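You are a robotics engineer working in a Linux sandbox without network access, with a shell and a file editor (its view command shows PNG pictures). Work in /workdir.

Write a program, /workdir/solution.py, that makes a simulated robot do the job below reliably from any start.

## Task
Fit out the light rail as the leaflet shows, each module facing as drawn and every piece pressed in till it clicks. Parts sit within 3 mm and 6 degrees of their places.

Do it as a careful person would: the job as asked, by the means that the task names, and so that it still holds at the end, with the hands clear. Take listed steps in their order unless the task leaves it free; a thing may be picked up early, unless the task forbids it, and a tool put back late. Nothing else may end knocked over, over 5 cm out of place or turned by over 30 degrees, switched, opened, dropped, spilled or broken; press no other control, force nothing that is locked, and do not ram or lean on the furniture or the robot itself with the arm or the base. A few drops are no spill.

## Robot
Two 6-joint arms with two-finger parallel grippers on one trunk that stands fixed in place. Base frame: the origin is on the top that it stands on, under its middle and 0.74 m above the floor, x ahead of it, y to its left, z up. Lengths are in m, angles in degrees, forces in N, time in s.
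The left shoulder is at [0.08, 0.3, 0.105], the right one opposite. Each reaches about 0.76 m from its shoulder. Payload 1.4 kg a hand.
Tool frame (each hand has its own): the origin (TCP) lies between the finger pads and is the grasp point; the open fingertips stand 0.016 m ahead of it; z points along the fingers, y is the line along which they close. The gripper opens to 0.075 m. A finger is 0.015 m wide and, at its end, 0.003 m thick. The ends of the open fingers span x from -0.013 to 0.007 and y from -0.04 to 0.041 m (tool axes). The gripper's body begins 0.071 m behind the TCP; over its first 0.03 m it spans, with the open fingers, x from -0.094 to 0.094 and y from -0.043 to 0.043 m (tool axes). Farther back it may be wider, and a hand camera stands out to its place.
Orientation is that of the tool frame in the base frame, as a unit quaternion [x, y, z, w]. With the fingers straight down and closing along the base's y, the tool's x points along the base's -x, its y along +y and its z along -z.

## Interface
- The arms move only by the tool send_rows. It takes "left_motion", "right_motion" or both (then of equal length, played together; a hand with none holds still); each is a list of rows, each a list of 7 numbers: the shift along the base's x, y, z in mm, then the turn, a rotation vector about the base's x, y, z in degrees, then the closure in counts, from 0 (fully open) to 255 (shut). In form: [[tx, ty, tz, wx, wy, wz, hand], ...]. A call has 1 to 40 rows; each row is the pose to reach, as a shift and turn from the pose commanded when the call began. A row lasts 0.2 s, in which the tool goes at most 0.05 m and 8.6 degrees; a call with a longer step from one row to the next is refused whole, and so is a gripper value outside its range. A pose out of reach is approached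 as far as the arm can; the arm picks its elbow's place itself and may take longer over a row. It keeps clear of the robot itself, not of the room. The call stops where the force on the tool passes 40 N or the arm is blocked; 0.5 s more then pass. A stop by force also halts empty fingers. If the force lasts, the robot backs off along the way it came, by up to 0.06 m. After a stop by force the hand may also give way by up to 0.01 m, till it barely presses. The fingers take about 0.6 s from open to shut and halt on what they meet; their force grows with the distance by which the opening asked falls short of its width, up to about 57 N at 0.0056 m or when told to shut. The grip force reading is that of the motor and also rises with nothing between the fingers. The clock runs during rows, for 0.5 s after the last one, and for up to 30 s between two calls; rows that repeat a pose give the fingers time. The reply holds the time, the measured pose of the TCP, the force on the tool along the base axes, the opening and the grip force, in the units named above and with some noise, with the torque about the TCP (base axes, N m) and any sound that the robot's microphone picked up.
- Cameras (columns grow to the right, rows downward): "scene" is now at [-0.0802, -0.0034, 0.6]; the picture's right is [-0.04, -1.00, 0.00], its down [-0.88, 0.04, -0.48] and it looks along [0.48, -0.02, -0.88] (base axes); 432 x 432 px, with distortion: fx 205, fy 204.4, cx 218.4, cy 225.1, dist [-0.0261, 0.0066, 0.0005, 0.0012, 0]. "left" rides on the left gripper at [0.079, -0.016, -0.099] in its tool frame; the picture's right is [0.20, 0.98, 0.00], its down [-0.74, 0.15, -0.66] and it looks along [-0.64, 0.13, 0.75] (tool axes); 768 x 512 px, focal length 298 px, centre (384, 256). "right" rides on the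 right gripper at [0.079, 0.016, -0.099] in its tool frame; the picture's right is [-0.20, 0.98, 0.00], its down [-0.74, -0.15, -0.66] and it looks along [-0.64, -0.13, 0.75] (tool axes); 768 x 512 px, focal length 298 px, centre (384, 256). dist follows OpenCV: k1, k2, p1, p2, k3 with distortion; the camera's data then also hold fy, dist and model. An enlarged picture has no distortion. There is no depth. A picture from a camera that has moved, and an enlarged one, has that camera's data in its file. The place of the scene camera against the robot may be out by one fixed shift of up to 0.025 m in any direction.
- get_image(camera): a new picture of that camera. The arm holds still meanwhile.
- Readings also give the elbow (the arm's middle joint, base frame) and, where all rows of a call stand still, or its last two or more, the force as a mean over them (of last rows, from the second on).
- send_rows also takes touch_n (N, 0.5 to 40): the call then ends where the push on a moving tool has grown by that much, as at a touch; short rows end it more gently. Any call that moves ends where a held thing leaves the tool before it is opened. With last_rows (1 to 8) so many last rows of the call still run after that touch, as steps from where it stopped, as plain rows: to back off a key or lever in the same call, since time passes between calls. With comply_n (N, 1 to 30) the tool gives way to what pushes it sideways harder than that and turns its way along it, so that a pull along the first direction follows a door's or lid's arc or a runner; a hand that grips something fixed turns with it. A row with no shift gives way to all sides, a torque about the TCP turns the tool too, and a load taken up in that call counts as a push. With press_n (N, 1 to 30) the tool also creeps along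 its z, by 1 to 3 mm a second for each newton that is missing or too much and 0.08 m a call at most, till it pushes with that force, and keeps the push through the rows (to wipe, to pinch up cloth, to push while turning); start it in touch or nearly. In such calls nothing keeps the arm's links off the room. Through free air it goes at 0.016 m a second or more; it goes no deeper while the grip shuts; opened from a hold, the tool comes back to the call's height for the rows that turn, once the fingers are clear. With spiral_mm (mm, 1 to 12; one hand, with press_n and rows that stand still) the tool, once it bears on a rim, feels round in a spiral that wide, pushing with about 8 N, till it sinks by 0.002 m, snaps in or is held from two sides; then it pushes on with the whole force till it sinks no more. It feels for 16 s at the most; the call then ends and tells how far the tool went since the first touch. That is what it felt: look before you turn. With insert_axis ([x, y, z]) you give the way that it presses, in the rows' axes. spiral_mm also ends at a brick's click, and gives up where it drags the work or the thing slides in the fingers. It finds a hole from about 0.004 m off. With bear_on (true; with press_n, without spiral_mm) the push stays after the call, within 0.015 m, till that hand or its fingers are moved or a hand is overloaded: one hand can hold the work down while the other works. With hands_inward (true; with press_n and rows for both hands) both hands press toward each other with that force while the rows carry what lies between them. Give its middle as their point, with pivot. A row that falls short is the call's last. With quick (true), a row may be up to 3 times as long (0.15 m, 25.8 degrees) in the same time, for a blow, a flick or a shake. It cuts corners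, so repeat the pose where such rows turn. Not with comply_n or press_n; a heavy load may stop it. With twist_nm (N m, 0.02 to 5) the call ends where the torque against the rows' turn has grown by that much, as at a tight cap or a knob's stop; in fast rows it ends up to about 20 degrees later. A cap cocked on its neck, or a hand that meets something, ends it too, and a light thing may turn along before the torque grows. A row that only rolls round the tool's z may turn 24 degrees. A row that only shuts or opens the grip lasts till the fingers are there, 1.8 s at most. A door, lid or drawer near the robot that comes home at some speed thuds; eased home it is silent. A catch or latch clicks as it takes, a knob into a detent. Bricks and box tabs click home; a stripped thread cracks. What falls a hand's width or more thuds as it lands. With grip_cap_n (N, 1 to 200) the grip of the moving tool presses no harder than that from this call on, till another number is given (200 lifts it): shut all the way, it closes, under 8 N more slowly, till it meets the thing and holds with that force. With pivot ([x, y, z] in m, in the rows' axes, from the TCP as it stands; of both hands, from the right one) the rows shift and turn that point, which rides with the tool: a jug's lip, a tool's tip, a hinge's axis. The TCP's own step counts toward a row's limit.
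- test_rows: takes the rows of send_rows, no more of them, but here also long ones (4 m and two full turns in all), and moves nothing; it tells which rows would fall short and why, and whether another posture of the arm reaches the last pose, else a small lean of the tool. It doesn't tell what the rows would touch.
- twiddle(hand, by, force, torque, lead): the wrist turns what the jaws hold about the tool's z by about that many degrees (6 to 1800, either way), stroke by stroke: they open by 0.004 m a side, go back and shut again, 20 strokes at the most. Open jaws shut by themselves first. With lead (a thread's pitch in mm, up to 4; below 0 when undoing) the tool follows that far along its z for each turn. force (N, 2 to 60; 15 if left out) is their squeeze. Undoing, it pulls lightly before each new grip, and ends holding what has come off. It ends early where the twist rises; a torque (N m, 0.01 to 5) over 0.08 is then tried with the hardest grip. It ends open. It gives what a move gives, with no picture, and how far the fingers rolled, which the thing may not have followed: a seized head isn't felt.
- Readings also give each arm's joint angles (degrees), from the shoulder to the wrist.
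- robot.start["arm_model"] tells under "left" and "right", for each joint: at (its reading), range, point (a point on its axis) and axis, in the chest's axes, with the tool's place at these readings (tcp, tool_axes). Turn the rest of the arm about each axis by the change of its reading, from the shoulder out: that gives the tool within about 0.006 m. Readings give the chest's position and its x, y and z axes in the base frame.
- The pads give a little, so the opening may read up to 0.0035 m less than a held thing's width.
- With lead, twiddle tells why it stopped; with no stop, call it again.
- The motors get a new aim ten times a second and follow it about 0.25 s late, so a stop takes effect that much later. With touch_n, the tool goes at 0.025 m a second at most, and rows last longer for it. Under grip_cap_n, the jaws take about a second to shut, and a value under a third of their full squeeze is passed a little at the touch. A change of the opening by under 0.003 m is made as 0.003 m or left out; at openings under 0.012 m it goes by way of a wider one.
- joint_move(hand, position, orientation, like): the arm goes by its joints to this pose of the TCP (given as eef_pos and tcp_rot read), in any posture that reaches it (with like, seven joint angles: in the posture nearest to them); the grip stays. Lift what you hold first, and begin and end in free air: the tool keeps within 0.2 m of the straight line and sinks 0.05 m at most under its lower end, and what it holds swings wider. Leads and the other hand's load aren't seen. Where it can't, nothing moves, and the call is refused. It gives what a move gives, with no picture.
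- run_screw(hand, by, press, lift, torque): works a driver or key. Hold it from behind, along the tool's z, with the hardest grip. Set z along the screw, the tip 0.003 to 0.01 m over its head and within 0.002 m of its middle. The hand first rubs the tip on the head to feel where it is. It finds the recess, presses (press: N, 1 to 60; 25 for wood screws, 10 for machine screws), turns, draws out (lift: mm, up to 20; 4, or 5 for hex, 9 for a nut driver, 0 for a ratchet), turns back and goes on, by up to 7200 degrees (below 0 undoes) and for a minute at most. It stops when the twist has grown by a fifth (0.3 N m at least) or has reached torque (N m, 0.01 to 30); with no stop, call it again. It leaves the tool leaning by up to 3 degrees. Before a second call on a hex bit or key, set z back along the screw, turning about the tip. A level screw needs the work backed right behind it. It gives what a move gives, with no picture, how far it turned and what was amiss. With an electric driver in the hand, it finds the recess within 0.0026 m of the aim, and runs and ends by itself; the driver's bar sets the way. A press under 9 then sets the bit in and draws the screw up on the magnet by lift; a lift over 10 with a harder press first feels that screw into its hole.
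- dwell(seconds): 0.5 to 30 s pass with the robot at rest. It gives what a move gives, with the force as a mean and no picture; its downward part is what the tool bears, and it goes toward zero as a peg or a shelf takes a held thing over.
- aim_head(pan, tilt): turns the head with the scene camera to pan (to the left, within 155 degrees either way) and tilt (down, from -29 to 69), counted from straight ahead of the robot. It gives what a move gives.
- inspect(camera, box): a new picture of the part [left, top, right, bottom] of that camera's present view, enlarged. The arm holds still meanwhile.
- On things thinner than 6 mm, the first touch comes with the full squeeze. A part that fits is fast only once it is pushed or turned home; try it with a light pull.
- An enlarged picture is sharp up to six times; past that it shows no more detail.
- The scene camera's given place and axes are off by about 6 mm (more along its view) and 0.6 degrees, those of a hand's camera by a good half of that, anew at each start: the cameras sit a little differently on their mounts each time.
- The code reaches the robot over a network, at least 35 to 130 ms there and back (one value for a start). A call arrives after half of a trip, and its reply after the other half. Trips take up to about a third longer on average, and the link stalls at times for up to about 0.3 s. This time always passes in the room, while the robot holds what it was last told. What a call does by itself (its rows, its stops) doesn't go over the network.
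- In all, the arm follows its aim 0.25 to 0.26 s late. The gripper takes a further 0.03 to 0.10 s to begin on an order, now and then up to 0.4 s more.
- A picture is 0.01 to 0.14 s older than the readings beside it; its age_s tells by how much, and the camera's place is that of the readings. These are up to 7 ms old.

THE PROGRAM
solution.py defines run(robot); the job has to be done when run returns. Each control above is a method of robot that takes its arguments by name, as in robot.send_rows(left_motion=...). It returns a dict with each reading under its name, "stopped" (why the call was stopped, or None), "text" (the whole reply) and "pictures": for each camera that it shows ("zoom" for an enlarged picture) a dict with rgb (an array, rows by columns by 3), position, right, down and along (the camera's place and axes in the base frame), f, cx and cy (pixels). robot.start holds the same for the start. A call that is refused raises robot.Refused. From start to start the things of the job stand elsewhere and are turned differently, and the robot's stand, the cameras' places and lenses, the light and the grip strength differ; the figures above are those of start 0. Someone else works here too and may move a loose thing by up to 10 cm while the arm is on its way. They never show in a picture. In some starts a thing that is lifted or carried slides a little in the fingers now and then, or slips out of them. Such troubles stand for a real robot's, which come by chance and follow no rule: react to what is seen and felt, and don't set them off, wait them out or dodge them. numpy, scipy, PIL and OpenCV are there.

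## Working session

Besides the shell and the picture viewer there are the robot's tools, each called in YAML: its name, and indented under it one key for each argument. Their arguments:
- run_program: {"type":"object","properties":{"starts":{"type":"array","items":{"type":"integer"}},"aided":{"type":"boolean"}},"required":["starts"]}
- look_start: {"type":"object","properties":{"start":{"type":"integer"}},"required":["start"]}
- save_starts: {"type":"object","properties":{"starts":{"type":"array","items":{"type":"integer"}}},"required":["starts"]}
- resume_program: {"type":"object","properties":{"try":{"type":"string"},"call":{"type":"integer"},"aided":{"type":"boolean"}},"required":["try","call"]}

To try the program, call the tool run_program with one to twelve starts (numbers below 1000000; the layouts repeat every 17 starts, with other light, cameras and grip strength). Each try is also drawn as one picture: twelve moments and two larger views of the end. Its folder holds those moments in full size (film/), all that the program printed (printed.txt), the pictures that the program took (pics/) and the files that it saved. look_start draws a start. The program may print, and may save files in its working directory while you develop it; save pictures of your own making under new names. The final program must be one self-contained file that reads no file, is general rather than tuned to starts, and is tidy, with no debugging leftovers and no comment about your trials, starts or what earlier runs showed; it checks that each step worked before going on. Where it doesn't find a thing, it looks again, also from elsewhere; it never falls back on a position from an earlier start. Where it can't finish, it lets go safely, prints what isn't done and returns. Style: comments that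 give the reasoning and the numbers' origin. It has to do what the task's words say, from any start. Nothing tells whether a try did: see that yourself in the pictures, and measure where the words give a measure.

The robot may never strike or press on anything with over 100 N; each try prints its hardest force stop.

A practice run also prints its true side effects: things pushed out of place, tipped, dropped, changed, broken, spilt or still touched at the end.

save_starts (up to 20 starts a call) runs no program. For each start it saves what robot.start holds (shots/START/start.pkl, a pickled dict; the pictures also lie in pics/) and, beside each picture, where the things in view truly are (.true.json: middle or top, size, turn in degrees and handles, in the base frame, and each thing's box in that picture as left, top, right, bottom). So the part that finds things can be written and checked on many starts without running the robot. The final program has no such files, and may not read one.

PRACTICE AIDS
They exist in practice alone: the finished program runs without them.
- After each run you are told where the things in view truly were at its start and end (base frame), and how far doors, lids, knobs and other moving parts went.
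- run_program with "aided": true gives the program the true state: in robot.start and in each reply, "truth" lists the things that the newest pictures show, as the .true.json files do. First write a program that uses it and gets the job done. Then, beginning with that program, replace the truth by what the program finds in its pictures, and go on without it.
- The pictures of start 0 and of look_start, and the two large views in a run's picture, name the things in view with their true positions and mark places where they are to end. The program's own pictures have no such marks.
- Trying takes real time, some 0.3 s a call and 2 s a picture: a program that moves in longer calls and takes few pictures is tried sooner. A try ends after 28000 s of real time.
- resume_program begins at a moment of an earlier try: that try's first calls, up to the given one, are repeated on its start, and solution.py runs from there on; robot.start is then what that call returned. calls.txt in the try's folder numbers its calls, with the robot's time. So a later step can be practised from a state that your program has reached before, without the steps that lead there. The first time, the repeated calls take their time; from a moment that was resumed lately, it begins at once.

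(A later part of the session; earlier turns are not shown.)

```bash
cd /workdir; cat src/e_arm.py src/f_head.py
```

```text
# ------------------------------------------------------------------ driving an arm
# A joint is a spring with friction: it stays behind its command by a dead band, and beyond that
# presses in proportion to the distance. Both figures are measured from commands and readings.

PLAY = np.array([0.24, 0.58, 0.50, 0.30, 0.30, 0.38])      # degrees, half the dead band
STIFFNESS = np.array([80, 80, 80, 10, 10, 10])             # N m per radian
PARKED = np.array([50.0, -8, 68, 85, 0, 0])                # the hand is then above the leaflet's top


class Setback(Exception):
    """A step didn't go as planned."""


class Link:
    """The robot's controls, and the newest of its readings."""

    def __init__(self, robot):
        self.robot, self.readings = robot, dict(robot.start)

    def call(self, control, **arguments):
        try:
            reply = getattr(self.robot, control)(**arguments)
        except self.robot.Refused as refusal:
            raise Setback(f"{control} was refused: {refusal}") from None
        self.readings.update(reply)
        return reply


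class Arm:
    """Joint angles here are the true ones as far as they are known, not the readings."""

    def __init__(self, link, estimate, side):
        self.link, self.estimate, self.side = link, estimate, side
        self.lens = link.readings["pictures"][side]
        self.mount = inv(self.read_pose) @ Picture(self.lens).T
        # The wrist's readings are the worst; the figures for the mount are the stated ones.
        self.joint_errors = estimate.add([0.7, 0.8, 1.0, 2.0, 2.0, 3.0])
        self.mount_errors = estimate.add(spread(2.2, 0.3))
        self.aim, self.asked = self.read_pose, FULL_OPENING      # as last commanded
        self.leads = np.array([PLAY, PLAY])                      # for falling and for rising angles
        self.last_looked, self.parked = self.q, PARKED * [SIDE[side], 1, 1, 1, 1, 1]
        self.clicked = False

    def reading(self, name):
        return self.link.readings[f"{self.side}_{name}"]

    @property
    def read_pose(self):
        return pose(Rotation.from_quat(self.reading("tcp_rot")).as_matrix(), self.reading("eef_pos"))

    @property
    def q(self):
        return inverse(self.side, self.read_pose, True) + self.estimate.x[self.joint_errors]

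    def model(self, x):
        return forward(self.side, inverse(self.side, self.read_pose, True) + x[self.joint_errors])

    @property
    def tool(self):
        return forward(self.side, self.q)

    @property
    def opening(self):
        return self.reading("gripper_width")

    def look(self, box=None):
        if box is None:
            data = self.link.call("get_image", camera=self.side)["pictures"][self.side]
        else:
            data = self.link.call("inspect", camera=self.side, box=box)["pictures"]["zoom"]
        # The joints' errors change with the posture, by about 0.2 degrees over a long move.
        travel = abs(self.q - self.last_looked).max()
        self.estimate.loosen(self.joint_errors, 0.03 + 0.2 * np.sqrt(min(travel / 40, 1)))
        self.last_looked, read = self.q, inverse(self.side, self.read_pose, True)
        picture = Picture(data)
        picture.camera, picture.index = self, np.r_[self.joint_errors, self.mount_errors]
        picture.model = lambda x: (forward(self.side, read + x[self.joint_errors]) @ self.mount
                                   @ nudge(x[self.mount_errors]))
        picture.T = picture.model(self.estimate.x)
        picture.hide_hand(self.tool, self.opening)
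        return picture

    def look_at(self, point, radius):
        """An enlarged picture round a point, from where the hand is."""
        seen = apply(inv(self.tool @ self.mount), point)
        size = np.array(self.lens["rgb"].shape[1::-1])
        half = size * np.clip(self.lens["f"] * radius / seen[2] / size[1], 1 / 12, 1 / 2)
        middle = np.clip(size / 2 + self.lens["f"] * seen[:2] / seen[2], half, size - half)
        return self.look(np.r_[middle - half, middle + half].round().astype(int).tolist())

    def send(self, path):
        """Commands these joint angles, one row each."""
        path = np.array(path) - self.estimate.x[self.joint_errors]
        if not np.isfinite(path).all():
            raise Setback("a pose is out of reach")
        poses = forward(self.side, np.clip(path, LOWEST - 1, HIGHEST + 1))
        closure = round(255 * (1 - self.asked / FULL_OPENING))
        while len(poses):
            turns = Rotation.from_matrix(poses[:40, :3, :3] @ self.aim[:3, :3].T).as_rotvec(degrees=True)
            n = np.argmax(np.r_[norm(turns) > 130, True])       # rotation vectors wrap at 180
            rows = [[*map(float, 1000 * (T[:3, 3] - self.aim[:3, 3])), *map(float, w), closure]
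                    for T, w in zip(poses[:n], turns)]
            reply = self.link.call("send_rows", **{self.side + "_motion": rows})
            self.clicked |= "snap" in reply["text"] or "click" in reply["text"]
            trace(1 if "heard" in reply["text"] else 9, [l for l in reply["text"].split("\n") if "heard" in l])
            self.aim, poses = self.read_pose if reply["stopped"] else poses[n - 1], poses[n:]
            if reply["stopped"]:
                raise Setback(f"the {self.side} arm stopped: {reply['stopped']}")

    def lead(self, way):
        """How far commands have to be ahead for the joints to move this way."""
        return np.where(way > 0, self.leads[1], self.leads[0]) * np.clip(way / 0.03, -1, 1)

    def learn(self, way, q):
        """Friction changes with the posture; a joint's miss in free air tells by how much."""
        over = np.clip((self.q - q) * np.sign(way), -0.3, 0.3) * (abs(way) > 0.15)
        self.leads[(way > 0) * 1, range(6)] -= 0.6 * over
        self.leads = np.clip(self.leads, 0.2 * PLAY, 2 * PLAY)

    def travel(self, corners, mm=32, degrees=6):
        """Goes on straight lines in joint space through the corners, by so much a row."""
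        fine = np.vstack([np.linspace(a, b, 40) for a, b in zip([self.q, *corners], corners)])
        T = forward(self.side, fine)
        moves = gap(T[:-1], T[1:])
        cost = np.max([norm(moves[:, :3]) * 1000 / mm, np.degrees(norm(moves[:, 3:])) / degrees,
                       abs(np.diff(fine, axis=0)).max(1) / (1.5 * degrees)], 0)
        way = np.r_[0, np.cumsum(cost + 1e-9)]
        # Half steps at both ends keep a held part from being jerked.
        marks = np.cumsum(np.r_[0.5, np.ones(int(way[-1])), 0.5])
        path = np.array([np.interp(marks * way[-1] / marks[-1], way, joint) for joint in fine.T]).T
        self.send([*path, path[-1] + 0.7 * self.lead(path[-1] - path[-2])])

    def glide(self, T, mm=10, free=True):
        """Goes straight to a tool pose, after taking up the joints' play."""
        move = gap(self.tool, T)
        n = 2 + int(max(norm(move[:3]) * 1000 / mm, np.degrees(norm(move[3:])) / 4))
        path = inverse(self.side, self.tool @ nudge(np.linspace(0 * move, move, n)), True)
        way = path[-1] - path[0]
        self.send([*path, path[-1]] + self.lead(way))
        if free:
            self.learn(way, path[-1])

    def reach(self, T, mm):
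        """Glides to a tool pose till the readings are within so many mm, and tells if they are."""
        for _ in range(3):
            self.glide(T)
            miss = gap(T, self.tool)
            if norm(miss[:3]) < mm / 1000 and norm(miss[3:]) < np.radians(1.2):
                return True
        return False

    def descent(self, T):
        """The ways that the joints turn as the tool goes down from this pose."""
        q, lower = inverse(self.side, np.array([T, shift(z=-0.01) @ T]))
        return q, np.where(lower - q > -0.01, 1.0, -1.0)

    def poise(self, T):
        """Comes to a tool pose close by with each joint's play taken up as for going down from it.
        It then goes down without a step sideways."""
        q, way = self.descent(T)
        back, ahead = q + self.lead(-way) - 0.3 * way, q + self.lead(way)
        self.send([back, back, q, (q + ahead) / 2, ahead, ahead])
        self.learn(way, q)

    def bear(self, T, point, forces):
        """Commands the tool poses T so that a point, given in the tool's frame, pushes straight
        down with these forces. A lower pose alone would let the soft wrist walk sideways."""
        rows = []
        for at, force in zip(T, forces):
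            q, way = self.descent(at)
            heights = apply(forward(self.side, [q, *(q + 0.01 * np.eye(6))]), [point])[:, 0, 2]
            torques = force * (heights[0] - heights[1:]) / np.radians(0.01)
            rows.append(q + self.lead(way) + np.degrees(torques / STIFFNESS))
        self.send(rows)

    def relax(self):
        """Brings the command back to where the arm is, so that it presses on nothing."""
        sent = inverse(self.side, self.aim, True) + self.estimate.x[self.joint_errors]
        self.send(np.linspace(sent, self.q, 3 + int(abs(self.q - sent).max() / 2))[1:])

    def grip(self, width):
        """Sets the opening; zero is the full squeeze."""
        self.asked = width
        self.send([self.q] * 2)
# ------------------------------------------------------------------ the head

PAN_AXIS = np.array([-0.16, 0, 0.6])


class Head:
    def __init__(self, link, estimate):
        self.link, self.estimate = link, estimate
        self.lens = link.readings["pictures"]["scene"]
        # The stated errors: one shift of up to 25 mm, and the camera's seat on the head.
        self.shift_errors = estimate.add([0.012] * 3)
        self.mount_errors = estimate.add(spread([3, 3, 5], 0.4))

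    def look(self, pan, elevation, half_angle):
        """An enlarged picture, centred so many degrees below the horizon."""
        tilt = min(elevation, 69)
        if norm(np.subtract(self.link.readings["head pan, tilt"], (pan, tilt))) > 0.5:
            self.link.call("aim_head", pan=float(pan), tilt=float(tilt))
        f, size = self.lens["f"], len(self.lens["rgb"])
        half = min(f * np.tan(np.radians(half_angle)), size / 2 - 12)
        row = min(self.lens["cy"] + f * np.tan(np.radians(elevation - tilt)), size - half)
        box = np.array([self.lens["cx"], row] * 2) + half * np.array([-1, -1, 1, 1])
        reply = self.link.call("inspect", camera="scene", box=box.astype(int).tolist())
        picture = Picture(reply["pictures"]["zoom"])
        given = picture.T
        picture.camera, picture.index = self, np.r_[self.shift_errors, self.mount_errors]
        picture.model = lambda x: shift(*x[self.shift_errors]) @ given @ nudge(x[self.mount_errors])
        picture.T = picture.model(self.estimate.x)
        return picture

    def look_at(self, point, radius):
        way = point - PAN_AXIS
        out = norm(way[:2]) - 0.082          # the camera sits so far ahead of the pan axis
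        return self.look(np.clip(heading(way), -150, 150), np.degrees(np.arctan2(-way[2], out)),
                         max(np.degrees(np.arctan2(radius, np.hypot(out, way[2]))), 9))

    def sweep(self):
        """Pictures that cover the bench as far as the arms reach."""
        return [self.look(*tile, 27) for tile in ((-75, 53), (-25, 53), (0, 88), (25, 53), (75, 53))]
```

```bash
cd /workdir; cat src/g_find.py src/h_room.py src/i_plan.py
```

```text
# ------------------------------------------------------------------ finding things anywhere

CELL = 0.005
GRID = np.stack(np.broadcast_arrays(np.arange(-0.35, 0.95, CELL)[:, None],
                                    np.arange(-0.95, 0.95, CELL), 0.0), -1)
REACH = np.min([norm(GRID - arm_foot(side)) for side in SIDE], 0)     # from the nearer arm's foot


def from_above(pictures, colour, height):
    """A colour's map, laid on a level plane; not a number where no picture shows that plane."""
    maps = np.array([picture.read(colour, GRID + height * Z) for picture in pictures])
    seen = np.isfinite(maps).sum(0)
    return (np.nansum(maps, 0) / np.where(seen, seen, np.nan)).astype(np.float32)


def on_grid(grid_map, P):
    return sample(grid_map, (P[..., 1::-1] - GRID[0, 0, 1::-1]) / CELL)


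def smoothed(grid_map, size):
    return cv2.blur(np.nan_to_num(grid_map), (round(size / CELL),) * 2)


def bench_map(pictures):
    """1 on the bench top, which is convex. The thin blue legs of other benches are left out."""
    blue = (smoothed(from_above(pictures, "bench", 0), 0.06) > 0.85).astype(np.uint8)
    _, labels, stats, _ = cv2.connectedComponentsWithStats(cv2.dilate(blue, np.ones((33, 33))))
    top = cv2.dilate(blue * (labels == 1 + np.argmax(stats[1:, cv2.CC_STAT_AREA])), np.ones((9, 9)))
    return cv2.fillConvexPoly(np.zeros(blue.shape, np.float32), cv2.convexHull(cv2.findNonZero(top)), 1)


def guess_leaflet(pictures):
    """The pose at which the board and its foot cover the most paper and the least bench and floor."""
    draw = np.random.default_rng(0)
    views = []
    for picture in pictures:
        uv = draw.uniform(1, len(picture.rgb) - 2, (2500, 2))
        rays = np.c_[(uv - picture.centre) / picture.f, np.ones(len(uv))] @ picture.T[:3, :3].T
        r, g, b = sample(picture.rgb, uv).T
        views.append((picture.eye, rays, sample(picture.map("bench"), uv), b / (r + 5),
                      (np.minimum(r, g) > 80) & (g > 0.8 * r)))
    # The floor is a yellower white than the paper, and there is more of it.
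    floor = np.nanmedian(np.concatenate([tint[bright & (bench < 0.1)] for _, _, bench, tint, bright in views]))
    worths = [np.nan_to_num(bright * (1 - bench) * (2 * ramp(tint / floor, 1.08, 1.2) - 1) - bench)
              for _, _, bench, tint, bright in views]
    sheets = (Leaflet.board @ pose(turn(0, 90)), norm(Leaflet.up) / 2), (np.eye(4), -BOARD_FOOT[1])

    def score(poses, _=None, step=1):
        total = 0
        for (eye, rays, *_), worth in zip(views, worths):
            k = np.flatnonzero(abs(worth) > 0.3)[::step]
            hit = False
            for sheet, half in sheets:
                T = inv(poses @ sheet).astype(np.float32)
                start, way = apply(T, eye[None].astype(np.float32)), T[:, :3, :3] @ rays[k].T.astype(np.float32)
                far = -start[..., 2] / (way[:, 2] + 1e-9)
                hit = hit | ((far > 0) & (abs(start[..., 0] + far * way[:, 0]) < BOARD_HALF)
                             & (abs(start[..., 1] + far * way[:, 1]) < half))
            total += step * (hit @ worth[k])
        return total

    spots = GRID[::9, ::9].reshape(-1, 3)
    spots = spots[on_grid(smoothed(from_above(pictures, "bench", 0), 0.5), spots) > 0.05]
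    tried = []
    for yaw in range(0, 360, 15):
        poses = flat(spots[:, 0], spots[:, 1], yaw)
        scores = score(poses, step=6)
        tried.append((scores.max(), poses[np.argmax(scores)]))
    tried.sort(key=lambda entry: -entry[0])
    found = np.array([evolve(lambda poses, _: score(poses, step=2) / 4, T, spread([25, 25, 6], [0.01, 0.01, 7]), spread(50, 20))
                      for _, T in tried[:8]])
    scores = score(found)
    trace(2, "leaflet", floor, [(round(s), round(heading(T[:3, 0]))) for s, T in zip(scores, found)])
    return found[np.argmax(scores)] if scores.max() > 40 else None


def guess_rail(pictures, rail, blockers):
    """First a strip of copper and white with bench on both sides, then the pattern along it."""
    copper, white, bench = (from_above(pictures, c, FLOOR) for c in ("copper", "white", "bench"))
    copper, white = smoothed(copper, 0.02), smoothed(white, 0.02)
    strip = np.sqrt(np.minimum(copper, 0.25) * white) * ramp(smoothed(bench, 0.12), 0.1, 0.3)
    seeds = GRID.reshape(-1, 3)[np.argsort(-strip.ravel())[:240:4]]
    poses = flat(seeds[:, :1], seeds[:, 1:2], np.arange(0, 180, 2)).reshape(-1, 1, 4, 4)
    poses = (poses @ pose(t=np.outer(np.arange(-0.18, 0.19, 0.03), X))).reshape(-1, 4, 4)
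    middle = apply(poses, line(-0.19 * X, 0.19 * X, 16))
    score = np.nansum(on_grid(strip, middle) - 0.3 * on_grid(bench, middle), 1)
    T = poses[np.argmax(score)]
    views = [(picture, visible_edges(rail, T, picture, blockers)) for picture in pictures]
    views = [view for view in views if likeness(*view, T[None])[1][0] > 20]

    def match(poses, progress):
        blur = round(1.2 * (1 - progress))
        return sum(likeness(*view, poses, blur)[0] for view in views)

    # The camera's unknown height shows as a shift of the rail along the line of sight.
    ray = T[:3, 3] - pictures[0].eye
    found = [evolve(match, T @ shift(x) @ pose(t=T[:3, :3].T @ ray / ray[2] * z),
                    spread([15, 4, 2], [0.2, 0.2, 1.2]), spread(3, 1))
             for x in (-0.04, 0, 0.04) for z in (-0.02, 0, 0.02)] if views else []
    if not found:
        return None
    found = np.array(found)
    trace(2, "rail", score.max(), match(found, 1))
    return found[np.argmax(match(found, 1))]


def blobs(pictures, part, known):
    """Middles of patches of the part's colour and size that have bench all around them, the
    likeliest first, each with the picture that shows it. Known things count neither way."""
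    ring = (abs(norm(np.mgrid[-13:14, -13:14].T) * CELL - 0.056) < 0.008).astype(np.float32)
    found = []
    for picture in pictures:
        covered = np.zeros_like(picture.hidden)
        for T, half in known:
            picture.fill_box(covered, T, half + 0.003)
        uv = picture.pixels(GRID + 0.015 * Z)
        colour, bench = (sample(np.where(covered, np.nan, picture.map(c)), uv) for c in (part.colour, "bench"))
        around, seen = (cv2.filter2D(np.nan_to_num(m), -1, ring / ring.sum()) for m in (bench, 1 + 0 * bench))
        score = smoothed(colour, 0.025 if part.is_cap else 0.045) * ramp(around / (seen + 0.08), 0.45, 0.85)
        peaks = (score == cv2.dilate(score, np.ones((7, 7)))) & (score > 0.1) & (REACH < 0.8)
        found += [(value, point + 0.015 * Z, picture) for value, point in zip(score[peaks], GRID[peaks])]
    kept = []
    for value, point, picture in sorted(found, key=lambda entry: -entry[0]):
        if all(norm(point - other) > 0.03 for other, *_ in kept):
            kept.append((point, picture, value))
    return kept


def match_part(picture, part, faces, middle, blockers, radius=0.012):
    """The best of the poses in which the part can lie near there, and how well it matches (0 to 1)."""
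    steps = np.linspace(-radius, radius, 7)
    offsets = pose(t=np.stack(np.broadcast_arrays(steps[:, None], steps, 0), -1).reshape(-1, 3))
    blur = round(0.0015 * picture.f / norm(middle - picture.eye))
    tried = []
    for face in faces:
        for yaw in range(0, 180 if part.is_cap else 360, 15):
            T = part.resting(face, *middle[:2], yaw)
            edges = visible_edges(part, T, picture, blockers)
            total, count = likeness(picture, edges, offsets @ T, blur)
            tried.append(((total / (count + 15)).max(), (offsets @ T)[np.argmax(total / (count + 15))], face))
    tried.sort(key=lambda entry: -entry[0])
    best = 0, None
    for _, T, face in tried[:3]:
        T = search(picture, part, T, np.abs(np.r_[face.T @ [0.003, 0.003, 0.001], face.T @ [0.005, 0.005, 0.1]]), blockers)
        total, count = likeness(picture, visible_edges(part, T, picture, blockers), T[None])
        if total[0] / (count[0] + 15) > best[0]:
            best = total[0] / (count[0] + 15), part.resting(face, *T[:2, 3], heading((T[:3, :3] @ face.T)[:, 0]))
    return best
# ------------------------------------------------------------------ keeping clear

def box_distance(P, T, half):
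    beyond = abs(apply(inv(T), P)) - half
    return norm(np.maximum(beyond, 0)) + np.minimum(beyond.max(-1), 0)


def ball_distance(some, others):
    P, Q = some[..., :3], np.swapaxes(others[..., :3], -1, -2)
    squares = (P ** 2).sum(-1)[..., None] - 2 * P @ Q + (Q ** 2).sum(-2)[..., None, :]
    return (np.sqrt(abs(squares)) - others[..., None, :, 3]).min(-1, initial=1)


def padded_hand(side, opening):
    """With a margin: 1.5 mm for the fingers, 4 mm for the bulk, whose place is less well known."""
    fingers, bulk = hand_balls(side, opening)
    return np.vstack([bulk + [0, 0, 0, 0.004], fingers + [0, 0, 0, 0.0015]])


class Room:
    """All that one arm has to keep clear of while the other is parked, but for some things."""

    def __init__(self, world, arm, *but):
        self.side, self.bench = arm.side, world.bench
        self.boxes = world.boxes(*but) + [foot_plate(side) for side in SIDE]
        other = world.other(arm)
        self.balls = np.vstack([TRUNK_BALLS + [0, 0, 0, 0.005],
                                arm_balls(other.side, other.parked, FULL_OPENING) + [0, 0, 0, 0.015]])

    def clearance(self, q, opening, load=None, bench=True):
        """Metres to spare in each posture of a stack. A load is given as balls in the tool's frame."""
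        frames, hand = arm_frames(self.side, q), padded_hand(self.side, opening)
        hand = placed(frames[-1], hand if load is None else np.vstack([hand, load]))
        links = [placed(T, some + [0, 0, 0, 0.002]) for T, some in zip(frames, LINK_BALLS)]
        body = np.concatenate([hand, *links], 1)
        points = body[..., :3].reshape(-1, 3)
        near = points[:, 2] + (0 if bench else 1)
        for T, half in self.boxes:
            k = norm(points - T[:3, 3]) < norm(half) + 0.09
            near[k] = np.minimum(near[k], box_distance(points[k], T, half))
        others = self.balls[(abs(self.balls[:, :3] - np.clip(self.balls[:, :3], points.min(0), points.max(0)))
                             < 0.12).all(1)]
        near = np.minimum(near.reshape(body.shape[:2]), ball_distance(body, others))
        foot = np.broadcast_to(foot_balls(self.side), (len(q), 3, 4))
        own = ball_distance(hand, np.concatenate([links[0][:, ::2], foot], 1)) - hand[..., 3]
        return np.minimum((near - body[..., 3]).min(1), own.min(1))

    def route(self, start, goal, opening, load=None):
        """Corners of a way in joint space, or None. Either end may first draw up toward the parked
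        posture. The way should be short and keep 30 mm clear, since a moving arm cuts corners;
        a load should stay over the bench."""
        def drawn_up(q):
            return [q + share * [0, 1, 1, 1, 1, 0] * (PARKED - q) for share in np.array([0, 0.15, 0.3, 0.6, 1])[:, None]]

        def leg(a, b):
            q = np.linspace(a, b, 2 + int(abs(b - a).max() / 2.5))
            spare = self.clearance(q, opening, load)
            risk = 10 * ramp(spare, 0.03, 0) ** 2
            if load is not None:
                risk += 10 * (1 - np.nan_to_num(on_grid(self.bench, forward(self.side, q)[:, :3, 3])))
            return abs(b - a).max() * (1 + risk.mean()) if spare.min() > least else np.inf

        least = min(0.004, self.clearance(np.array([start, goal]), opening, load).min() - 0.002)
        firsts, lasts = drawn_up(start), drawn_up(goal)
        draw = np.random.default_rng(0)
        for _ in range(6):
            firsts = [(cost, q) for q in firsts if (cost := leg(start, q)) < np.inf][:8]
            lasts = [(cost, q) for q in lasts if (cost := leg(q, goal)) < np.inf][:8]
            ways = [(a + b + leg(p, q), [p, q, goal]) for a, p in firsts for b, q in lasts]
            cost, corners = min(ways, key=lambda way: way[0], default=(np.inf, None))
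            if cost < np.inf:
                return corners
            # Round the trunk or the leaflet, other corners are needed.
            firsts, lasts = (np.clip(drawn_up(q)[1] + [25, 15, 15, 20, 15, 25] * draw.normal(size=(30, 6)),
                                     LOWEST + 5, HIGHEST - 5) for q in (start, goal))
        return None
# ------------------------------------------------------------------ choosing grasps
# The wrist rolls only 118 degrees each way, the hand can tilt only so far before it meets the
# bench, and each arm reaches only part of it. So a part may have to be put down and taken anew:
# to turn it, to stand it up, to fetch it nearer or to pass it to the other arm.

PAD = 0.008           # the middle of the pads, ahead of the TCP
INSET = 0.005         # how far inside a part's edge that middle goes: the tips then clear the rail
SPARE = 0.016         # opening beyond a part's width
SEAT_SPARE = 0.008    # the same for letting go in the rail, beside which others may lie
HOVER = 0.05


class Grasps:
    """All the ways to take a part: the tool's poses in its frame, and the widths held."""

    def __init__(self, part):
        rows = []
        for k in range(3 if part.is_cap else 2):          # never across a module's button
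            u, v, across = np.eye(3)[[k - 2, k - 1, k]]
            for out in (a * u + b * v for a in (-1, 0, 1) for b in (-1, 0, 1) if a or b):
                for tilt in range(-50, 51, 5):
                    z = turn(k, tilt) @ unit(-out)
                    for y in (across, -across):
                        T = pose(np.c_[np.cross(y, z), y, z], out * (part.half - INSET) - PAD * z)
                        seats = k == 1 and out[2] == 1 and out[0] == 0 and abs(tilt) <= 35
                        rows.append((T, 2 * part.half[k], 0.4 * (out @ out - 1) + 0.2 * (k != 1), seats))
        self.poses, self.widths, self.costs, self.seats = map(np.array, zip(*rows))
        self.openings = np.minimum(self.widths + SPARE, FULL_OPENING)


def hover(T, straight_up=False):
    """The pose from which a tool pose is approached: half way between above and behind it."""
    way = Z if straight_up else unit(Z - T[..., :3, 2])
    return pose(T[..., :3, :3], T[..., :3, 3] + HOVER * way)


def tightness(spare):
    return np.where(spare > 0, 1.5 * ramp(spare, 0.01, 0) ** 2, np.inf)


def bench_costs(T):
    """What speaks against these tool poses anywhere on the bench: tilt, and nearness to its top."""
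    hand = placed(T, padded_hand("left", 0.05))
    spare = np.where(abs(T[:, 2, 1]) < 0.6, (hand[..., 2] - hand[..., 3]).min(-1), 0)
    return tightness(spare - 0.002) + np.arccos(np.clip(-T[:, 2, 2], -1, 1)) ** 2


def reach_costs(side, T, least, straight_up=False):
    left = np.minimum(slack(inverse(side, T)), slack(inverse(side, hover(T, straight_up))))
    return np.where(left > least, ramp(left, 22, 0) ** 2, np.inf)


class Move:
    """One carry: an arm takes the part by a grasp and brings it to its seat or to a pose."""

    def __init__(self, arm, grasp, opening, goal, seats, cost):
        self.arm, self.grasp, self.opening = arm, grasp, opening
        self.goal, self.seats, self.cost = goal, seats, cost


class Planner:
    """Costs are tables with a row for each arm and a column for each grasp."""

    def __init__(self, world, part):
        self.world, self.part, self.grasps = world, part, Grasps(part)
        self.rooms = [Room(world, arm, part) for arm in world.arms]

    def checked(self, T, least, allowed=True, seated=False):
        """The costs of having the tool at the poses T, one for each grasp, with all that is near.
        Every joint has to stay so many degrees from its limits."""
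        table = np.tile(np.where(allowed, bench_costs(T), np.inf), (2, 1))
        openings = self.grasps.widths + SEAT_SPARE if seated else self.grasps.openings
        for costs, room in zip(table, self.rooms):
            k = costs < np.inf
            costs[k] += reach_costs(room.side, T[k], least, seated)
            for opening in set(openings):
                k = (costs < np.inf) & (openings == opening)
                if k.any():
                    low, high = T[k], hover(T[k], seated)
                    q = inverse(room.side, np.vstack([low, low + (high - low) / 3, high]))
                    costs[k] += tightness(room.clearance(q, opening, bench=False).reshape(3, -1).min(0))
        return table

    def seat_costs(self):
        """A cap goes in either way round."""
        seat = self.world.rail.spot.T @ self.part.seat()
        self.seats = np.array([seat, seat @ pose(turn(2, 180))][:1 + self.part.is_cap])
        return np.array([self.checked(seat @ self.grasps.poses, 5, self.grasps.seats, True)
                         for seat in self.seats])

    def set_down(self, face):
        """For each grasp, the part's pose when it is let go to lie on this face, and the cost of
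        its lean. Where the hand would meet the bench, the part stands on an edge and tips over
        by half the angle at most from which it would fall the other way."""
        part, G = self.part, self.grasps.poses
        poses, costs = np.tile(part.resting(face, 0, 0, 0), (len(G), 1, 1)), np.full(len(G), np.inf)
        axis, leans = G[:, :3, 1] @ face.T, np.full(len(G), np.inf)
        tipping = np.degrees(np.arctan2(abs(np.cross(axis, Z) @ face) @ part.half, abs(face[2]) @ part.half))
        for lean in (24, -24, 16, -16, 8, -8, 0):
            R = Rotation.from_rotvec(lean * axis, degrees=True).as_matrix() @ face
            T = pose(R, np.outer(part.lowest(R), Z))
            cost = bench_costs(T @ G) + (abs(lean) / 16)
            k = (cost < costs) & (abs(axis[:, 2]) < 0.1) & (abs(lean) <= tipping / 2)
            poses[k], costs[k], leans[k] = T[k], cost[k], abs(lean) / 16
        return poses, costs, leans

    def free_spots(self):
        points = GRID[::12, ::12].reshape(-1, 3)
        points = points[on_grid(smoothed(self.world.bench, 0.14), points) > 0.95]
        reach = np.array([norm(points - arm_foot(side)) for side in SIDE]).min(0)
        points = points[(reach > 0.17) & (reach < 0.52) & (norm(points) > 0.13)]
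        for T, half in self.rooms[0].boxes:
            points = points[box_distance(points + 0.02 * Z, T, half) > 0.055]
        return points

    def plan(self):
        """The first move of the cheapest way to the part's seat, or None."""
        part, grasps, T = self.part, self.grasps, self.part.spot.T
        take = self.checked(T @ grasps.poses, 1.5) + grasps.costs
        seating = self.seat_costs()
        direct = take + seating
        if direct.min() > 3.5 and take.min() < np.inf and seating.min() < np.inf:
            move = self.by_way_of_bench(take, seating.min(0))
            if move and move.cost < direct.min():
                return move
        seat, a, g = np.unravel_index(np.argmin(direct), direct.shape)
        if direct.min() == np.inf:
            return None
        return Move(self.world.arms[a], grasps.poses[g], grasps.openings[g], self.seats[seat], True, direct.min())

    def by_way_of_bench(self, take, seating):
        """Value iteration over the free spots. They are first costed by reach alone; only those on
        the best way are checked against what is near, until that way holds up."""
        part, grasps, points = self.part, self.grasps, self.free_spots()
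        if not len(points):
            return None
        up = part.spot.T[2, :3]
        faces = [face for face in (UPRIGHT, *ON_END, *ON_SIDE)
                 if face is UPRIGHT or face[2] @ up > 0.7 or up[2] < -0.7]
        spots = flat(points[:, :1], points[:, 1:2], np.arange(0, 360, 30)).reshape(-1, 1, 4, 4)
        stations, puts, takes = [], [], []
        for face in faces:
            leaning, costs, leans = self.set_down(face)
            stations += [(spot[0], leaning, leans) for spot in spots]
            put = np.full((len(spots), 2, len(costs)), np.inf, np.float32)
            k = np.flatnonzero(costs < np.inf)
            for a, side in enumerate(SIDE):
                near = np.flatnonzero(norm(spots[:, 0, :3, 3] - arm_foot(side)) < 0.58)
                put[near[:, None], a, k] = costs[k] + reach_costs(side, spots[near] @ (leaning @ grasps.poses)[k], 7)
            puts.append(put + 2.3)
            takes.append(put + np.where(leans == 0, grasps.costs + 0.3, np.inf))
        puts, takes, verified = np.vstack(puts), np.vstack(takes), set()
        useful = ((takes < np.inf).any(0) | (take < np.inf)).ravel()
        puts, takes = (table.reshape(len(stations), -1)[:, useful] for table in (puts, takes))
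        take, columns = take.ravel()[useful], np.flatnonzero(useful)
        for _ in range(150):
            holding, lying_costs = [seating.ravel()[useful]], []
            for _ in range(4):
                lying_costs.append((takes + holding[-1]).min(1))
                holding.append((puts + lying_costs[-1][:, None]).min(0))
                if min((take + costs).min() for costs in holding[1:]) < 3 * len(holding):
                    break
            stops = 1 + np.argmin([(take + costs).min() for costs in holding[1:]])
            first = g = np.argmin(take + holding[stops])
            cost, way = take[g] + holding[stops][g], []
            if cost == np.inf:
                return None
            for n in reversed(range(stops)):
                way.append(np.argmin(puts[:, g] + lying_costs[n]))
                g = np.argmin(takes[way[-1]] + holding[n])
            if verified.issuperset(way):
                a, g = divmod(columns[first], len(grasps.poses))
                spot, leaning, _ = stations[way[0]]
                trace(2, "way", stops, len(verified), round(cost, 1))
                return Move(self.world.arms[a], grasps.poses[g], grasps.openings[g], spot @ leaning[g], False, cost)
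            for s in set(way) - verified:
                spot, leaning, leans = stations[s]
                put = self.checked(spot @ leaning @ grasps.poses, 7, leans < np.inf) + leans
                puts[s] = put.ravel()[useful] + 2
                takes[s] = (put + np.where(leans == 0, grasps.costs, np.inf)).ravel()[useful]
                verified.add(s)
        return None
```

```bash
cd /workdir; cat src/k_world.py; cat exp_common.py exp.py dev.py tplan.py
```

```text
# ------------------------------------------------------------------ the world

class World:
    """The robot, the things, and what is known of where they are."""

    def __init__(self, robot):
        self.link, self.estimate = Link(robot), Estimate()
        self.head = Head(self.link, self.estimate)
        self.arms = [Arm(self.link, self.estimate, side) for side in SIDE]
        self.parts = [Part(*entry) for entry in BUILD]
        self.rail, self.leaflet = Rail(self.parts), Leaflet()
        self.bench = None

    def other(self, arm):
        return self.arms[arm is self.arms[0]]

    def where(self, thing):
        if thing in self.rail.fitted():
            return self.rail.spot.T @ thing.in_rail
        return thing.spot.T if thing.spot else None

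    def boxes(self, *but):
        return [box for thing in (*self.parts, self.rail, self.leaflet)
                if thing not in but and self.where(thing) is not None
                for box in thing.boxes(self.where(thing))]

    def held(self, arm):
        return next((part for part in self.parts if isinstance(part.spot, Hold) and part.spot.arm is arm), None)

    def missing(self):
        return [part for part in self.parts if self.where(part) is None]

    # -------------------------------------------------------------- moving about

    def go(self, arm, q):
        """Takes an arm to these joint angles by a clear way, with the other arm out of it."""
        if abs(q - arm.q).max() < 2:
            return
        if abs(q - arm.parked).max() > 0:
            self.park(self.other(arm))
        part = self.held(arm)
        load = part.balls(part.spot.in_tool()) if part else None
        corners = Room(self, arm, part).route(arm.q, q, arm.opening, load)
        if corners is None:
            raise Setback(f"the {arm.side} arm has no clear way")
        arm.travel(corners)

    def park(self, *arms):
        for arm in arms:
            self.go(arm, arm.parked)

    def viewpoint(self, point, distance, facing=Z, arms=None):
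        """The arm and the joint angles for a good view of a point on a face that looks this way,
        from that distance or as near as can be, and the cost of the view."""
        draw, best = np.random.default_rng(0), (None, None, np.inf)
        ways = unit(draw.normal(size=(6000, 3)) + facing + 0.7 * Z)
        ways = ways[(ways[:, 2] > 0.3) & (ways @ facing > 0.35)]
        far = distance * np.exp(draw.uniform(0, 1.2, len(ways)))
        right = unit(np.cross(ways, draw.normal(size=ways.shape)))
        # The fingers fill the lower half of the picture, so the point goes in the upper one.
        cameras = (pose(np.stack([right, np.cross(right, ways), -ways], -1), point + far[:, None] * ways)
                   @ pose(turn(0, -20)))
        hiding = [box for box in self.boxes() if box_distance(point, *box) > 0.002]
        for arm in arms or self.arms:
            q = inverse(arm.side, cameras @ inv(arm.mount))
            costs = 2 * np.log(far / distance) - np.log(ways @ facing) + abs(q - arm.q).max(1) / 300
            costs += 0.5 * (abs(self.other(arm).q - self.other(arm).parked).max() > 2)
            k = np.flatnonzero(slack(q) > 4)
            k = k[np.argsort(costs[k])[:150]]
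            if len(k):
                room = Room(self, arm)
                k = k[room.clearance(q[k], arm.opening) > 0.025]
            for n in k:
                sight_line = np.c_[line(point, cameras[n, :3, 3], 30), np.zeros(30)]
                near = point + 0.012 * CORNERS * [1, 1, 0.3] + 0.008 * facing
                if (costs[n] < best[2] and not behind(near, cameras[n, :3, 3], hiding).any() and
                        ball_distance(sight_line, np.vstack([room.balls, foot_balls(arm.side)])).min() > 0.01):
                    best = arm, q[n], costs[n]
        return best

    def view(self, *target, **options):
        """A hand's picture of a point, or None."""
        arm, q, _ = self.viewpoint(*target, **options)
        if arm:
            self.go(arm, q)
            return self.look(arm)

    # -------------------------------------------------------------- looking

    def masked(self, picture):
        """Blanks out the robot, with a margin for what is still unknown of the camera's place."""
        shift_doubt = self.estimate.cover[self.head.shift_errors, self.head.shift_errors].max() ** 0.5
        margin = 0.004 + shift_doubt * (picture.camera is self.head)
        picture.hide_balls(TRUNK_BALLS, margin)
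        for arm in self.arms:
            body = arm_balls(arm.side, arm.q, arm.opening)
            picture.hide_balls(body[(norm(body[:, :3] - picture.eye) > 0.21) | (picture.camera is not arm)], margin)
            T, half = foot_plate(arm.side)
            picture.fill_box(picture.hidden, T, half + [margin, margin, 0])
        return picture

    def look(self, arm):
        return self.masked(arm.look())

    def sweep(self):
        return [self.masked(picture) for picture in self.head.sweep()]

    def sight(self, picture, thing, **options):
        hiding = self.boxes(thing, *self.rail.fitted() if thing is self.rail else ())
        return sight(self.estimate, picture, thing, thing.spot, hiding, **options)

    def lookouts(self, pictures):
        """Yields views from high up, first those that show the most of what the pictures don't.
        The hands stay above the leaflet's top, so these are safe before anything is known."""
        points = GRID[::4, ::4][(self.bench * (REACH < 0.75))[::4, ::4] > 0] + 0.015 * Z
        choices = [(arm, arm.parked + [swing * SIDE[arm.side], 0, 0, 0, 0, roll])
                   for arm in self.arms for swing in range(-140, 61, 40) for roll in (-100, 0, 100)]
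        choices = [(arm, q) for arm, q in choices if Room(self, arm).clearance(q[None], FULL_OPENING) > 0.01]
        unseen, near = np.ones(len(points)), 0.004 * CORNERS[::2] / 0.2

        def shown(arm, q):
            camera = forward(arm.side, q) @ arm.mount
            x, y, z = apply(inv(camera), points).T
            clear = (abs(x) < 1.1 * z) & (y < 0) & (y > -0.75 * z) & ~behind(points, camera[:3, 3], self.boxes())
            return (clear * unseen / np.maximum(z, 0.4) ** 2).sum()

        for _ in range(10):
            for picture in pictures:
                unseen *= np.where(np.isfinite(picture.read("bench", points[:, None] + near)).all(1)
                                   & ~behind(points, picture.eye, self.leaflet.boxes(self.leaflet.spot.T) if self.leaflet.spot else []), 0.1, 1)
            arm, q = choices.pop(np.argmax([shown(*choice) for choice in choices]))
            self.go(arm, q)
            pictures = [self.look(arm)]
            yield pictures

    def survey(self):
        """Finds the leaflet, the rail and the parts."""
        # The arms hide other parts of the bench once they are up. They rise within their own
        # planes and draw back as they do, so they meet nothing.
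        pictures = self.sweep()
        for arm in self.arms:
            arm.travel([np.r_[arm.q[0], arm.parked[1:]], arm.parked])
        pictures += self.sweep()
        self.bench = bench_map(pictures)
        for views in itertools.chain([pictures], self.lookouts(pictures)):
            if not self.leaflet.spot:
                self.find_leaflet(views)
            if not self.rail.spot:
                self.find_rail(views)
            if self.leaflet.spot and self.rail.spot:
                break
        if not self.rail.spot:
            raise Setback("the rail can't be found")
        for picture in pictures if self.leaflet.spot else []:
            self.sight(picture, self.leaflet, frame=Leaflet.board)
        self.find_parts(pictures)
        self.calibrate()
        for views in self.lookouts(pictures) if self.missing() else []:
            self.find_parts(views)
            if not self.missing():
                break
        self.find_arrow()

    def find_leaflet(self, pictures):
        T = guess_leaflet(pictures)
        if T is not None:
            self.leaflet.spot = Spot(self.estimate, flat(*T[:2, 3], heading(T[:3, 0])), 25, 4)

    def find_rail(self, pictures):
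        T = guess_rail(pictures, self.rail, self.boxes())
        if T is None:
            return
        self.rail.spot = Spot(self.estimate, flat(*T[:2, 3], heading(T[:3, 0])), 50, 3)
        shown = [likeness(picture, visible_edges(self.rail, T, picture, self.boxes(self.rail)), T[None])[1][0]
                 for picture in pictures]
        best = pictures[np.argmax(shown)]
        if not self.sight(best, self.rail, guess=T, sigma=spread([4, 3, 4], [1, 0.7, 0.7])):
            self.rail.spot = None

    def calibrate(self):
        """Each hand looks at the rail from high up, which shows its joints' errors, and then at the
        leaflet if the arm's links come near that."""
        for arm in self.arms:
            high = np.array([arm.parked + [swing * SIDE[arm.side], 0, 0, 0, 0, roll]
                             for swing in range(-130, 31, 10) for roll in range(-105, 106, 15)])
            high = high[Room(self, arm).clearance(high, FULL_OPENING) > 0.015]
            eyes = inv(forward(arm.side, high) @ arm.mount)
            targets = [(self.rail, np.eye(4), line(-0.21 * X, 0.21 * X, 15))] * 2
            if self.leaflet.spot and norm(self.leaflet.spot.T[:3, 3] - arm_foot(arm.side)) < 0.45:
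                targets += [(self.leaflet, Leaflet.board, self.leaflet.edges(None).table()["at"])] * 2
            tried = np.zeros(len(high))
            for thing, frame, points in targets:
                x, y, z = apply(eyes, apply(thing.spot.T, points)).T
                shown = ((abs(x) < 1.1 * z) & (y < -0.05 * z) & (y > -0.75 * z)) / np.maximum(z, 0.3)
                q = high[np.argmax(shown.sum(0) * (1 - tried))]
                tried = np.maximum(tried, ramp(abs(high - q).max(1), 100, 0) * 0.7)
                self.go(arm, q)
                good = self.sight(self.look(arm), thing, frame=frame)
                trace(1, "calibrate", arm.side, thing.name, q, good, self.estimate.x[arm.joint_errors] * 1.0 + 0)

    def find_arrow(self):
        """Turns the rail's frame so that the yellow arrow is where that frame has it. The bare wall
        mirrors the blue bench, so the label is the only warm patch on it."""
        label = np.array([(x, LABEL[0, 1], z) for x in np.linspace(*LABEL[:, 0], 9) for z in (0.005, 0.008, 0.011)])
        warmth = {}
        for distance in (0.2, 0.13, 0.3):
            for way in (0, 180):
                T = self.rail.spot.T @ pose(turn(2, way))
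                picture = self.view(apply(T, LABEL.mean(0)), distance, -T[:3, 1])
                if picture and self.sight(picture, self.rail, frame=pose(t=turn(2, way) @ LABEL.mean(0))):
                    P = apply(self.rail.spot.T @ pose(turn(2, way)), label)
                    close = self.masked(picture.camera.look_at(P.mean(0), 0.04))
                    values = close.read("warm", P)[~behind(P, close.eye, self.boxes(self.rail))]
                    if np.isfinite(values).sum() > 12:
                        warmth[way] = np.nanmean(values)
                trace(1, "arrow", warmth)
                if max(warmth.values(), default=0) > 0.6:
                    break
            if max(warmth.values(), default=0) > 0.4 or (len(warmth) == 1 and min(warmth.values()) < 0.1):
                break
        if not warmth:
            raise Setback("the rail's arrow can't be seen")
        if warmth.get(180, 0.25) > warmth.get(0, 0.25):
            self.rail.spot.first = self.rail.spot.first @ pose(turn(2, 180))

    def find_parts(self, pictures, fallen=False):
        """Looks closely at patches that may be missing parts. The white, grey and dark ones can be
        taken for each other at a glance, so they come last and the best matches are taken first."""
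        for picture in pictures:
            picture.T = picture.model(self.estimate.x)
        closer = []
        for neutral in (False, True):
            parts = [part for part in self.missing() if (part.colour in ("white", "grey", "dark")) == neutral]
            matches = []
            for part in {part.colour: part for part in parts}.values():
                patches = [patch for patch in blobs(pictures, part, self.boxes()) if on_grid(self.bench, patch[0][None])[0] > 0]
                for point, picture, value in patches[:4]:
                    if value < 0.5 * patches[0][2]:
                        break
                    close = next((close for at, close in closer if norm(at - point) < 0.02), None)
                    if close is None:
                        close = self.masked(picture.camera.look_at(point, 0.07))
                        closer.append((point, close))
                    faces = part.faces()[:None if fallen else 1]
                    matches.append((*match_part(close, part, faces, point, self.boxes()), close, part.colour))
            trace(1, "matches", [(round(m[0], 2), m[3], m[1] is not None and m[1][:2, 3].round(2).tolist()) for m in matches])
            for quality, T, close, colour in sorted(matches, key=lambda match: -match[0]):
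                part = next((part for part in self.missing() if part.colour == colour), None)
                if part and quality > 0.35 and min(box_distance(T[:3, 3], *box) for box in self.boxes()) > 0.005:
                    part.spot, part.top_known = Spot(self.estimate, T), not part.is_cap
                    if not self.sight(close, part, sigma=spread(3, 3)):
                        part.spot = None
import pickle, time, atexit
np.set_printoptions(precision=2,suppress=True,linewidth=200)
def fmt(x): return '[%s | %s]'%(' '.join('%.2f'%v for v in x[:3]*1000),' '.join('%.2f'%v for v in np.degrees(x[3:])))
LEVEL=1
def trace(level,*a):
    if level>LEVEL: return
    print(*[fmt(x) if isinstance(x,np.ndarray) and x.shape==(6,) and abs(x).max()<0.8 else x for x in a])
class Recorder:
    """dev only: records all replies for offline replay"""
    def __init__(s,robot):
        s.robot=robot;s.start=robot.start;s.Refused=robot.Refused;s.n=0
        s.f=None if type(robot).__name__=='Fake' else open('replay.pkl','wb');s.put('start',{},robot.start)
    def put(s,name,args,reply):
        if not s.f: return
        r=dict(reply)
        if isinstance(r.get('pictures'),dict):
            r['pictures']={k:{**v,'rgb':cv2.imencode('.png',v['rgb'],[cv2.IMWRITE_PNG_COMPRESSION,1])[1]} for k,v in r['pictures'].items()}
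        pickle.dump((name,args,r),s.f);s.f.flush()
    def __getattr__(s,name):
        def f(**a):
            try: r=getattr(s.robot,name)(**a)
            except s.Refused as e:
                s.put(name,a,{'refused':str(e)});raise
            s.n+=1;s.put(name,a,r);return r
        return f
def report(w):
    tr=w.link.truths
    for part in w.parts:
        c=[t for t in tr if t['name'].split()[0]==part.name.split()[-2 if part.is_cap else 0]]
        if not part.spot or not c: print(part.name,'MISSING' if not part.spot else 'no truth',end='; ');continue
        T=part.spot.T;t=min(c,key=lambda t:norm(T[:2,3]-t['centre'][:2]));e=(T[:2,3]-t['centre'][:2])*1000
        yaw=heading(T[:3,2] if part.is_cap else T[:3,0])-t['yaw'];yaw=(yaw+90)%180-90 if part.is_cap else (yaw+180)%360-180
        print('%s (%.0f %.0f %.0f)'%(part.name[:3],*e,yaw),end='; ')
    print()
def run(robot):
    t0=time.time()
    w=World(Recorder(robot))
    w.link.truths=min(pickle.load(open('/workdir/truths.pkl','rb')).values() if isinstance(pickle.load(open('/workdir/truths.pkl','rb')),dict) else pickle.load(open('/workdir/truths.pkl','rb')),key=lambda tr:sum(min(norm(np.subtract(a['centre'],b['centre'])) for b in tr) for a in robot.start['truth']))
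    try: w.survey()
    except Setback as e: print('SETBACK',e)
    report(w)
    print('rail',w.rail.spot.T[:2,3]*1000,round(heading(w.rail.spot.T[:3,0])),'real',round(time.time()-t0))
# offline helpers
import glob,pickle,sys,time,json,os
from montage import montage
for _f in sorted(glob.glob('/workdir/src/[a-z]_*.py')): exec(compile(open(_f).read(),_f,'exec'))
np.set_printoptions(precision=4,suppress=True,linewidth=170)
def bgr(p): return np.ascontiguousarray(p.rgb[...,::-1].clip(0,255).astype(np.uint8))
def draw(im,p,thing,T,blockers=[],col=(0,255,0),r=1):
    e=visible_edges(thing,T,p,blockers)
    for u in p.pixels(apply(T,e['at'])): cv2.circle(im,tuple(u.round().astype(int).tolist()),r,col,-1)
    return im
exec(open('/workdir/exp_common.py').read())
def _fmt(x): return '[%s | %s]'%(' '.join('%.2f'%v for v in x[:3]*1000),' '.join('%.2f'%v for v in np.degrees(x[3:])))

def load_replay(d):
    out=[]
    with open(d+'/replay.pkl','rb') as f:
        while True:
            try: out.append(pickle.load(f))
            except Exception: break
    return out
def decoded(r):
    r=dict(r)
    if isinstance(r.get('pictures'),dict): r['pictures']={k:{**v,'rgb':cv2.imdecode(v['rgb'],1)} for k,v in r['pictures'].items()}
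    return r
class Diverged(BaseException): pass
class Fake:
    fake=1
    class Refused(Exception): pass
    def __init__(s,d,stop=None): s.log=load_replay(d);s.start=decoded(s.log[0][2]);s.k=0;s.stop=stop
    def __getattr__(s,name):
        def f(**a):
            s.k+=1
            if s.k>=len(s.log) or s.log[s.k][0]!=name or s.k==s.stop: raise Diverged('call %d %s'%(s.k,name))
            if 'refused' in s.log[s.k][2]: raise s.Refused(s.log[s.k][2]['refused'])
            return decoded(s.log[s.k][2])
        return f

import re
def truth(k):
    """start truth of layout k (dict name -> list of things)"""
    return pickle.load(open('/workdir/truths.pkl','rb'))[k%17]

def survey_data(k,hands=True):
    """replays the recorded survey of layout k: world, head tiles, hand pictures"""
    d=glob.glob(f'/workdir/runs/0[12][90]_start{k+17}')[0]
    w=World(Fake(d));H=[]
    for a in w.arms: a.send(a.steps([[a.q[0],-8,68,85,0,0],[50*SIDE[a.side],-8,68,85,0,0]]))
    P=[w.masked(p) for p in w.head.sweep()]
    def views():
        for a in w.arms:
            s=SIDE[a.side]
            for sw,ro in ((90,90),(45,90),(0,90),(-45,90),(-45,0),(0,0),(45,0),(45,-90),(0,-90),(50,0)):
                a.send(a.steps([[sw*s,-8,68,85,0,ro*s]]))
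                if sw!=50: yield a,w.masked(a.look(),a)
    return w,P,views()

def true_world(k,seed=0):
    """a world filled from the truth of layout k"""
    w,P,V=survey_data(k);R,L,bench,_=pickle.load(open('/workdir/lay.pkl','rb'))[k]
    tr=truth(k);tl=[t for t in tr if 'leaf' in t['name']]
    w.leaflet.spot=Spot(w.estimate,flat(*tl[0]['centre'][:2],tl[0]['yaw']) if tl else L)
    w.rail.spot=Spot(w.estimate,R@pose(turn(2,0 if k in (0,1,7) else 180)))
    w.bench=(smoothed(ramp(bench,0.3,0.7),0.1)>0.4).astype(np.float32)
    caps=[t for t in tr if 'cap' in t['name']]
    for part in w.parts:
        t=caps.pop() if part.is_cap else [t for t in tr if t['name'].split()[0]==part.name.split()[0]][0]
        part.spot=Spot(w.estimate,part.resting(ON_END[0],*t['centre'][:2],t['yaw']) if part.is_cap else part.resting(UPRIGHT,*t['centre'][:2],t['yaw']))
    return w
exec(open('/workdir/dev.py').read())
LEVEL=int(os.environ.get('L',1))
for k in map(int,sys.argv[1:] or range(17)):
    w=true_world(k);t0=time.time();res=[];Q={a.side:a.parked for a in w.arms}
    for part in w.parts:
        s=part.name[:3]+':'
        for n in range(6):
            pl=Planner(w,part);m=pl.plan()
            if m is None:
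                s+='NONE(take %.1f seat %.1f)'%(pl.checked(part.spot.T@pl.grasps.poses,1.5).min(),pl.seat_costs().min());break
            side=m.arm.side;a=inverse(side,hover(part.spot.T@m.grasp));b=inverse(side,hover(m.goal@m.grasp,m.seats))
            room=Room(w,m.arm,part)
            if room.route(Q[side],a,m.opening) is None or room.route(a,b,m.opening-.016,balls(apply(inv(m.grasp),(part.half-.005)*CORNERS),.006)) is None: s+='NOROUTE'
            Q[side]=b
            tl=lambda T:np.degrees(np.arccos(-T[2,2].clip(-1,1)))*-np.sign(T[2,0])
            s+='%s%.0f/%.0f(%.1f)'%(side[0],tl(part.spot.T@m.grasp),tl(m.goal@m.grasp),m.cost)
            if m.seats: part.in_rail=part.seat();part.spot=None;break
            face=max((UPRIGHT,*ON_END,*ON_SIDE,OVERTURNED),key=lambda f:f[2]@m.goal[2,:3])
            Rz=m.goal[:3,:3]@face.T
            part.spot=Spot(w.estimate,part.resting(face,*m.goal[:2,3],np.degrees(np.arctan2(Rz[1,0]-Rz[0,1],Rz[0,0]+Rz[1,1]))))
        res.append(s)
    print(k,*res,'t%.0f'%(time.time()-t0),flush=True)
```

```bash
cd /workdir; ls start0/pics runs runs/021* | head -80; ls v | tail -20
```

```text
runs:
002_start1
003_start6
004_start6
005_start12
006_start12
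007_start12
008_start12
009_start12
010_start12
011_start12
012_start12
013_start12
014_start12
015_start12
016_start12
017_start17
017_start18
017_start19
017_start20
017_start21
017_start22
017_start23
017_start24
017_start25
018_start26
018_start27
018_start28
018_start29
018_start30
018_start31
018_start32
018_start33
019_start17
019_start18
019_start19
019_start20
019_start21
019_start22
019_start23
019_start24
019_start25
020_start26
020_start27
020_start28
020_start29
020_start30
020_start31
020_start32
020_start33
021_start17
021_start27
021_start31

runs/021_start17:
calls.txt
film
film.png
pics
printed.txt
replay.pkl
solution.py

runs/021_start27:
calls.txt
film
film.png
pics
printed.txt
replay.pkl
solution.py

runs/021_start31:
calls.txt
film
film.png
pics
printed.txt
replay.pkl
solution.py
a.png
b.png
c.png
leaf_a.png
leaf_b.png
m1.png
r10a.png
s2.png
s3.png
s4.png
s5.png
s6.png
sv.png
sweep_a.png
```

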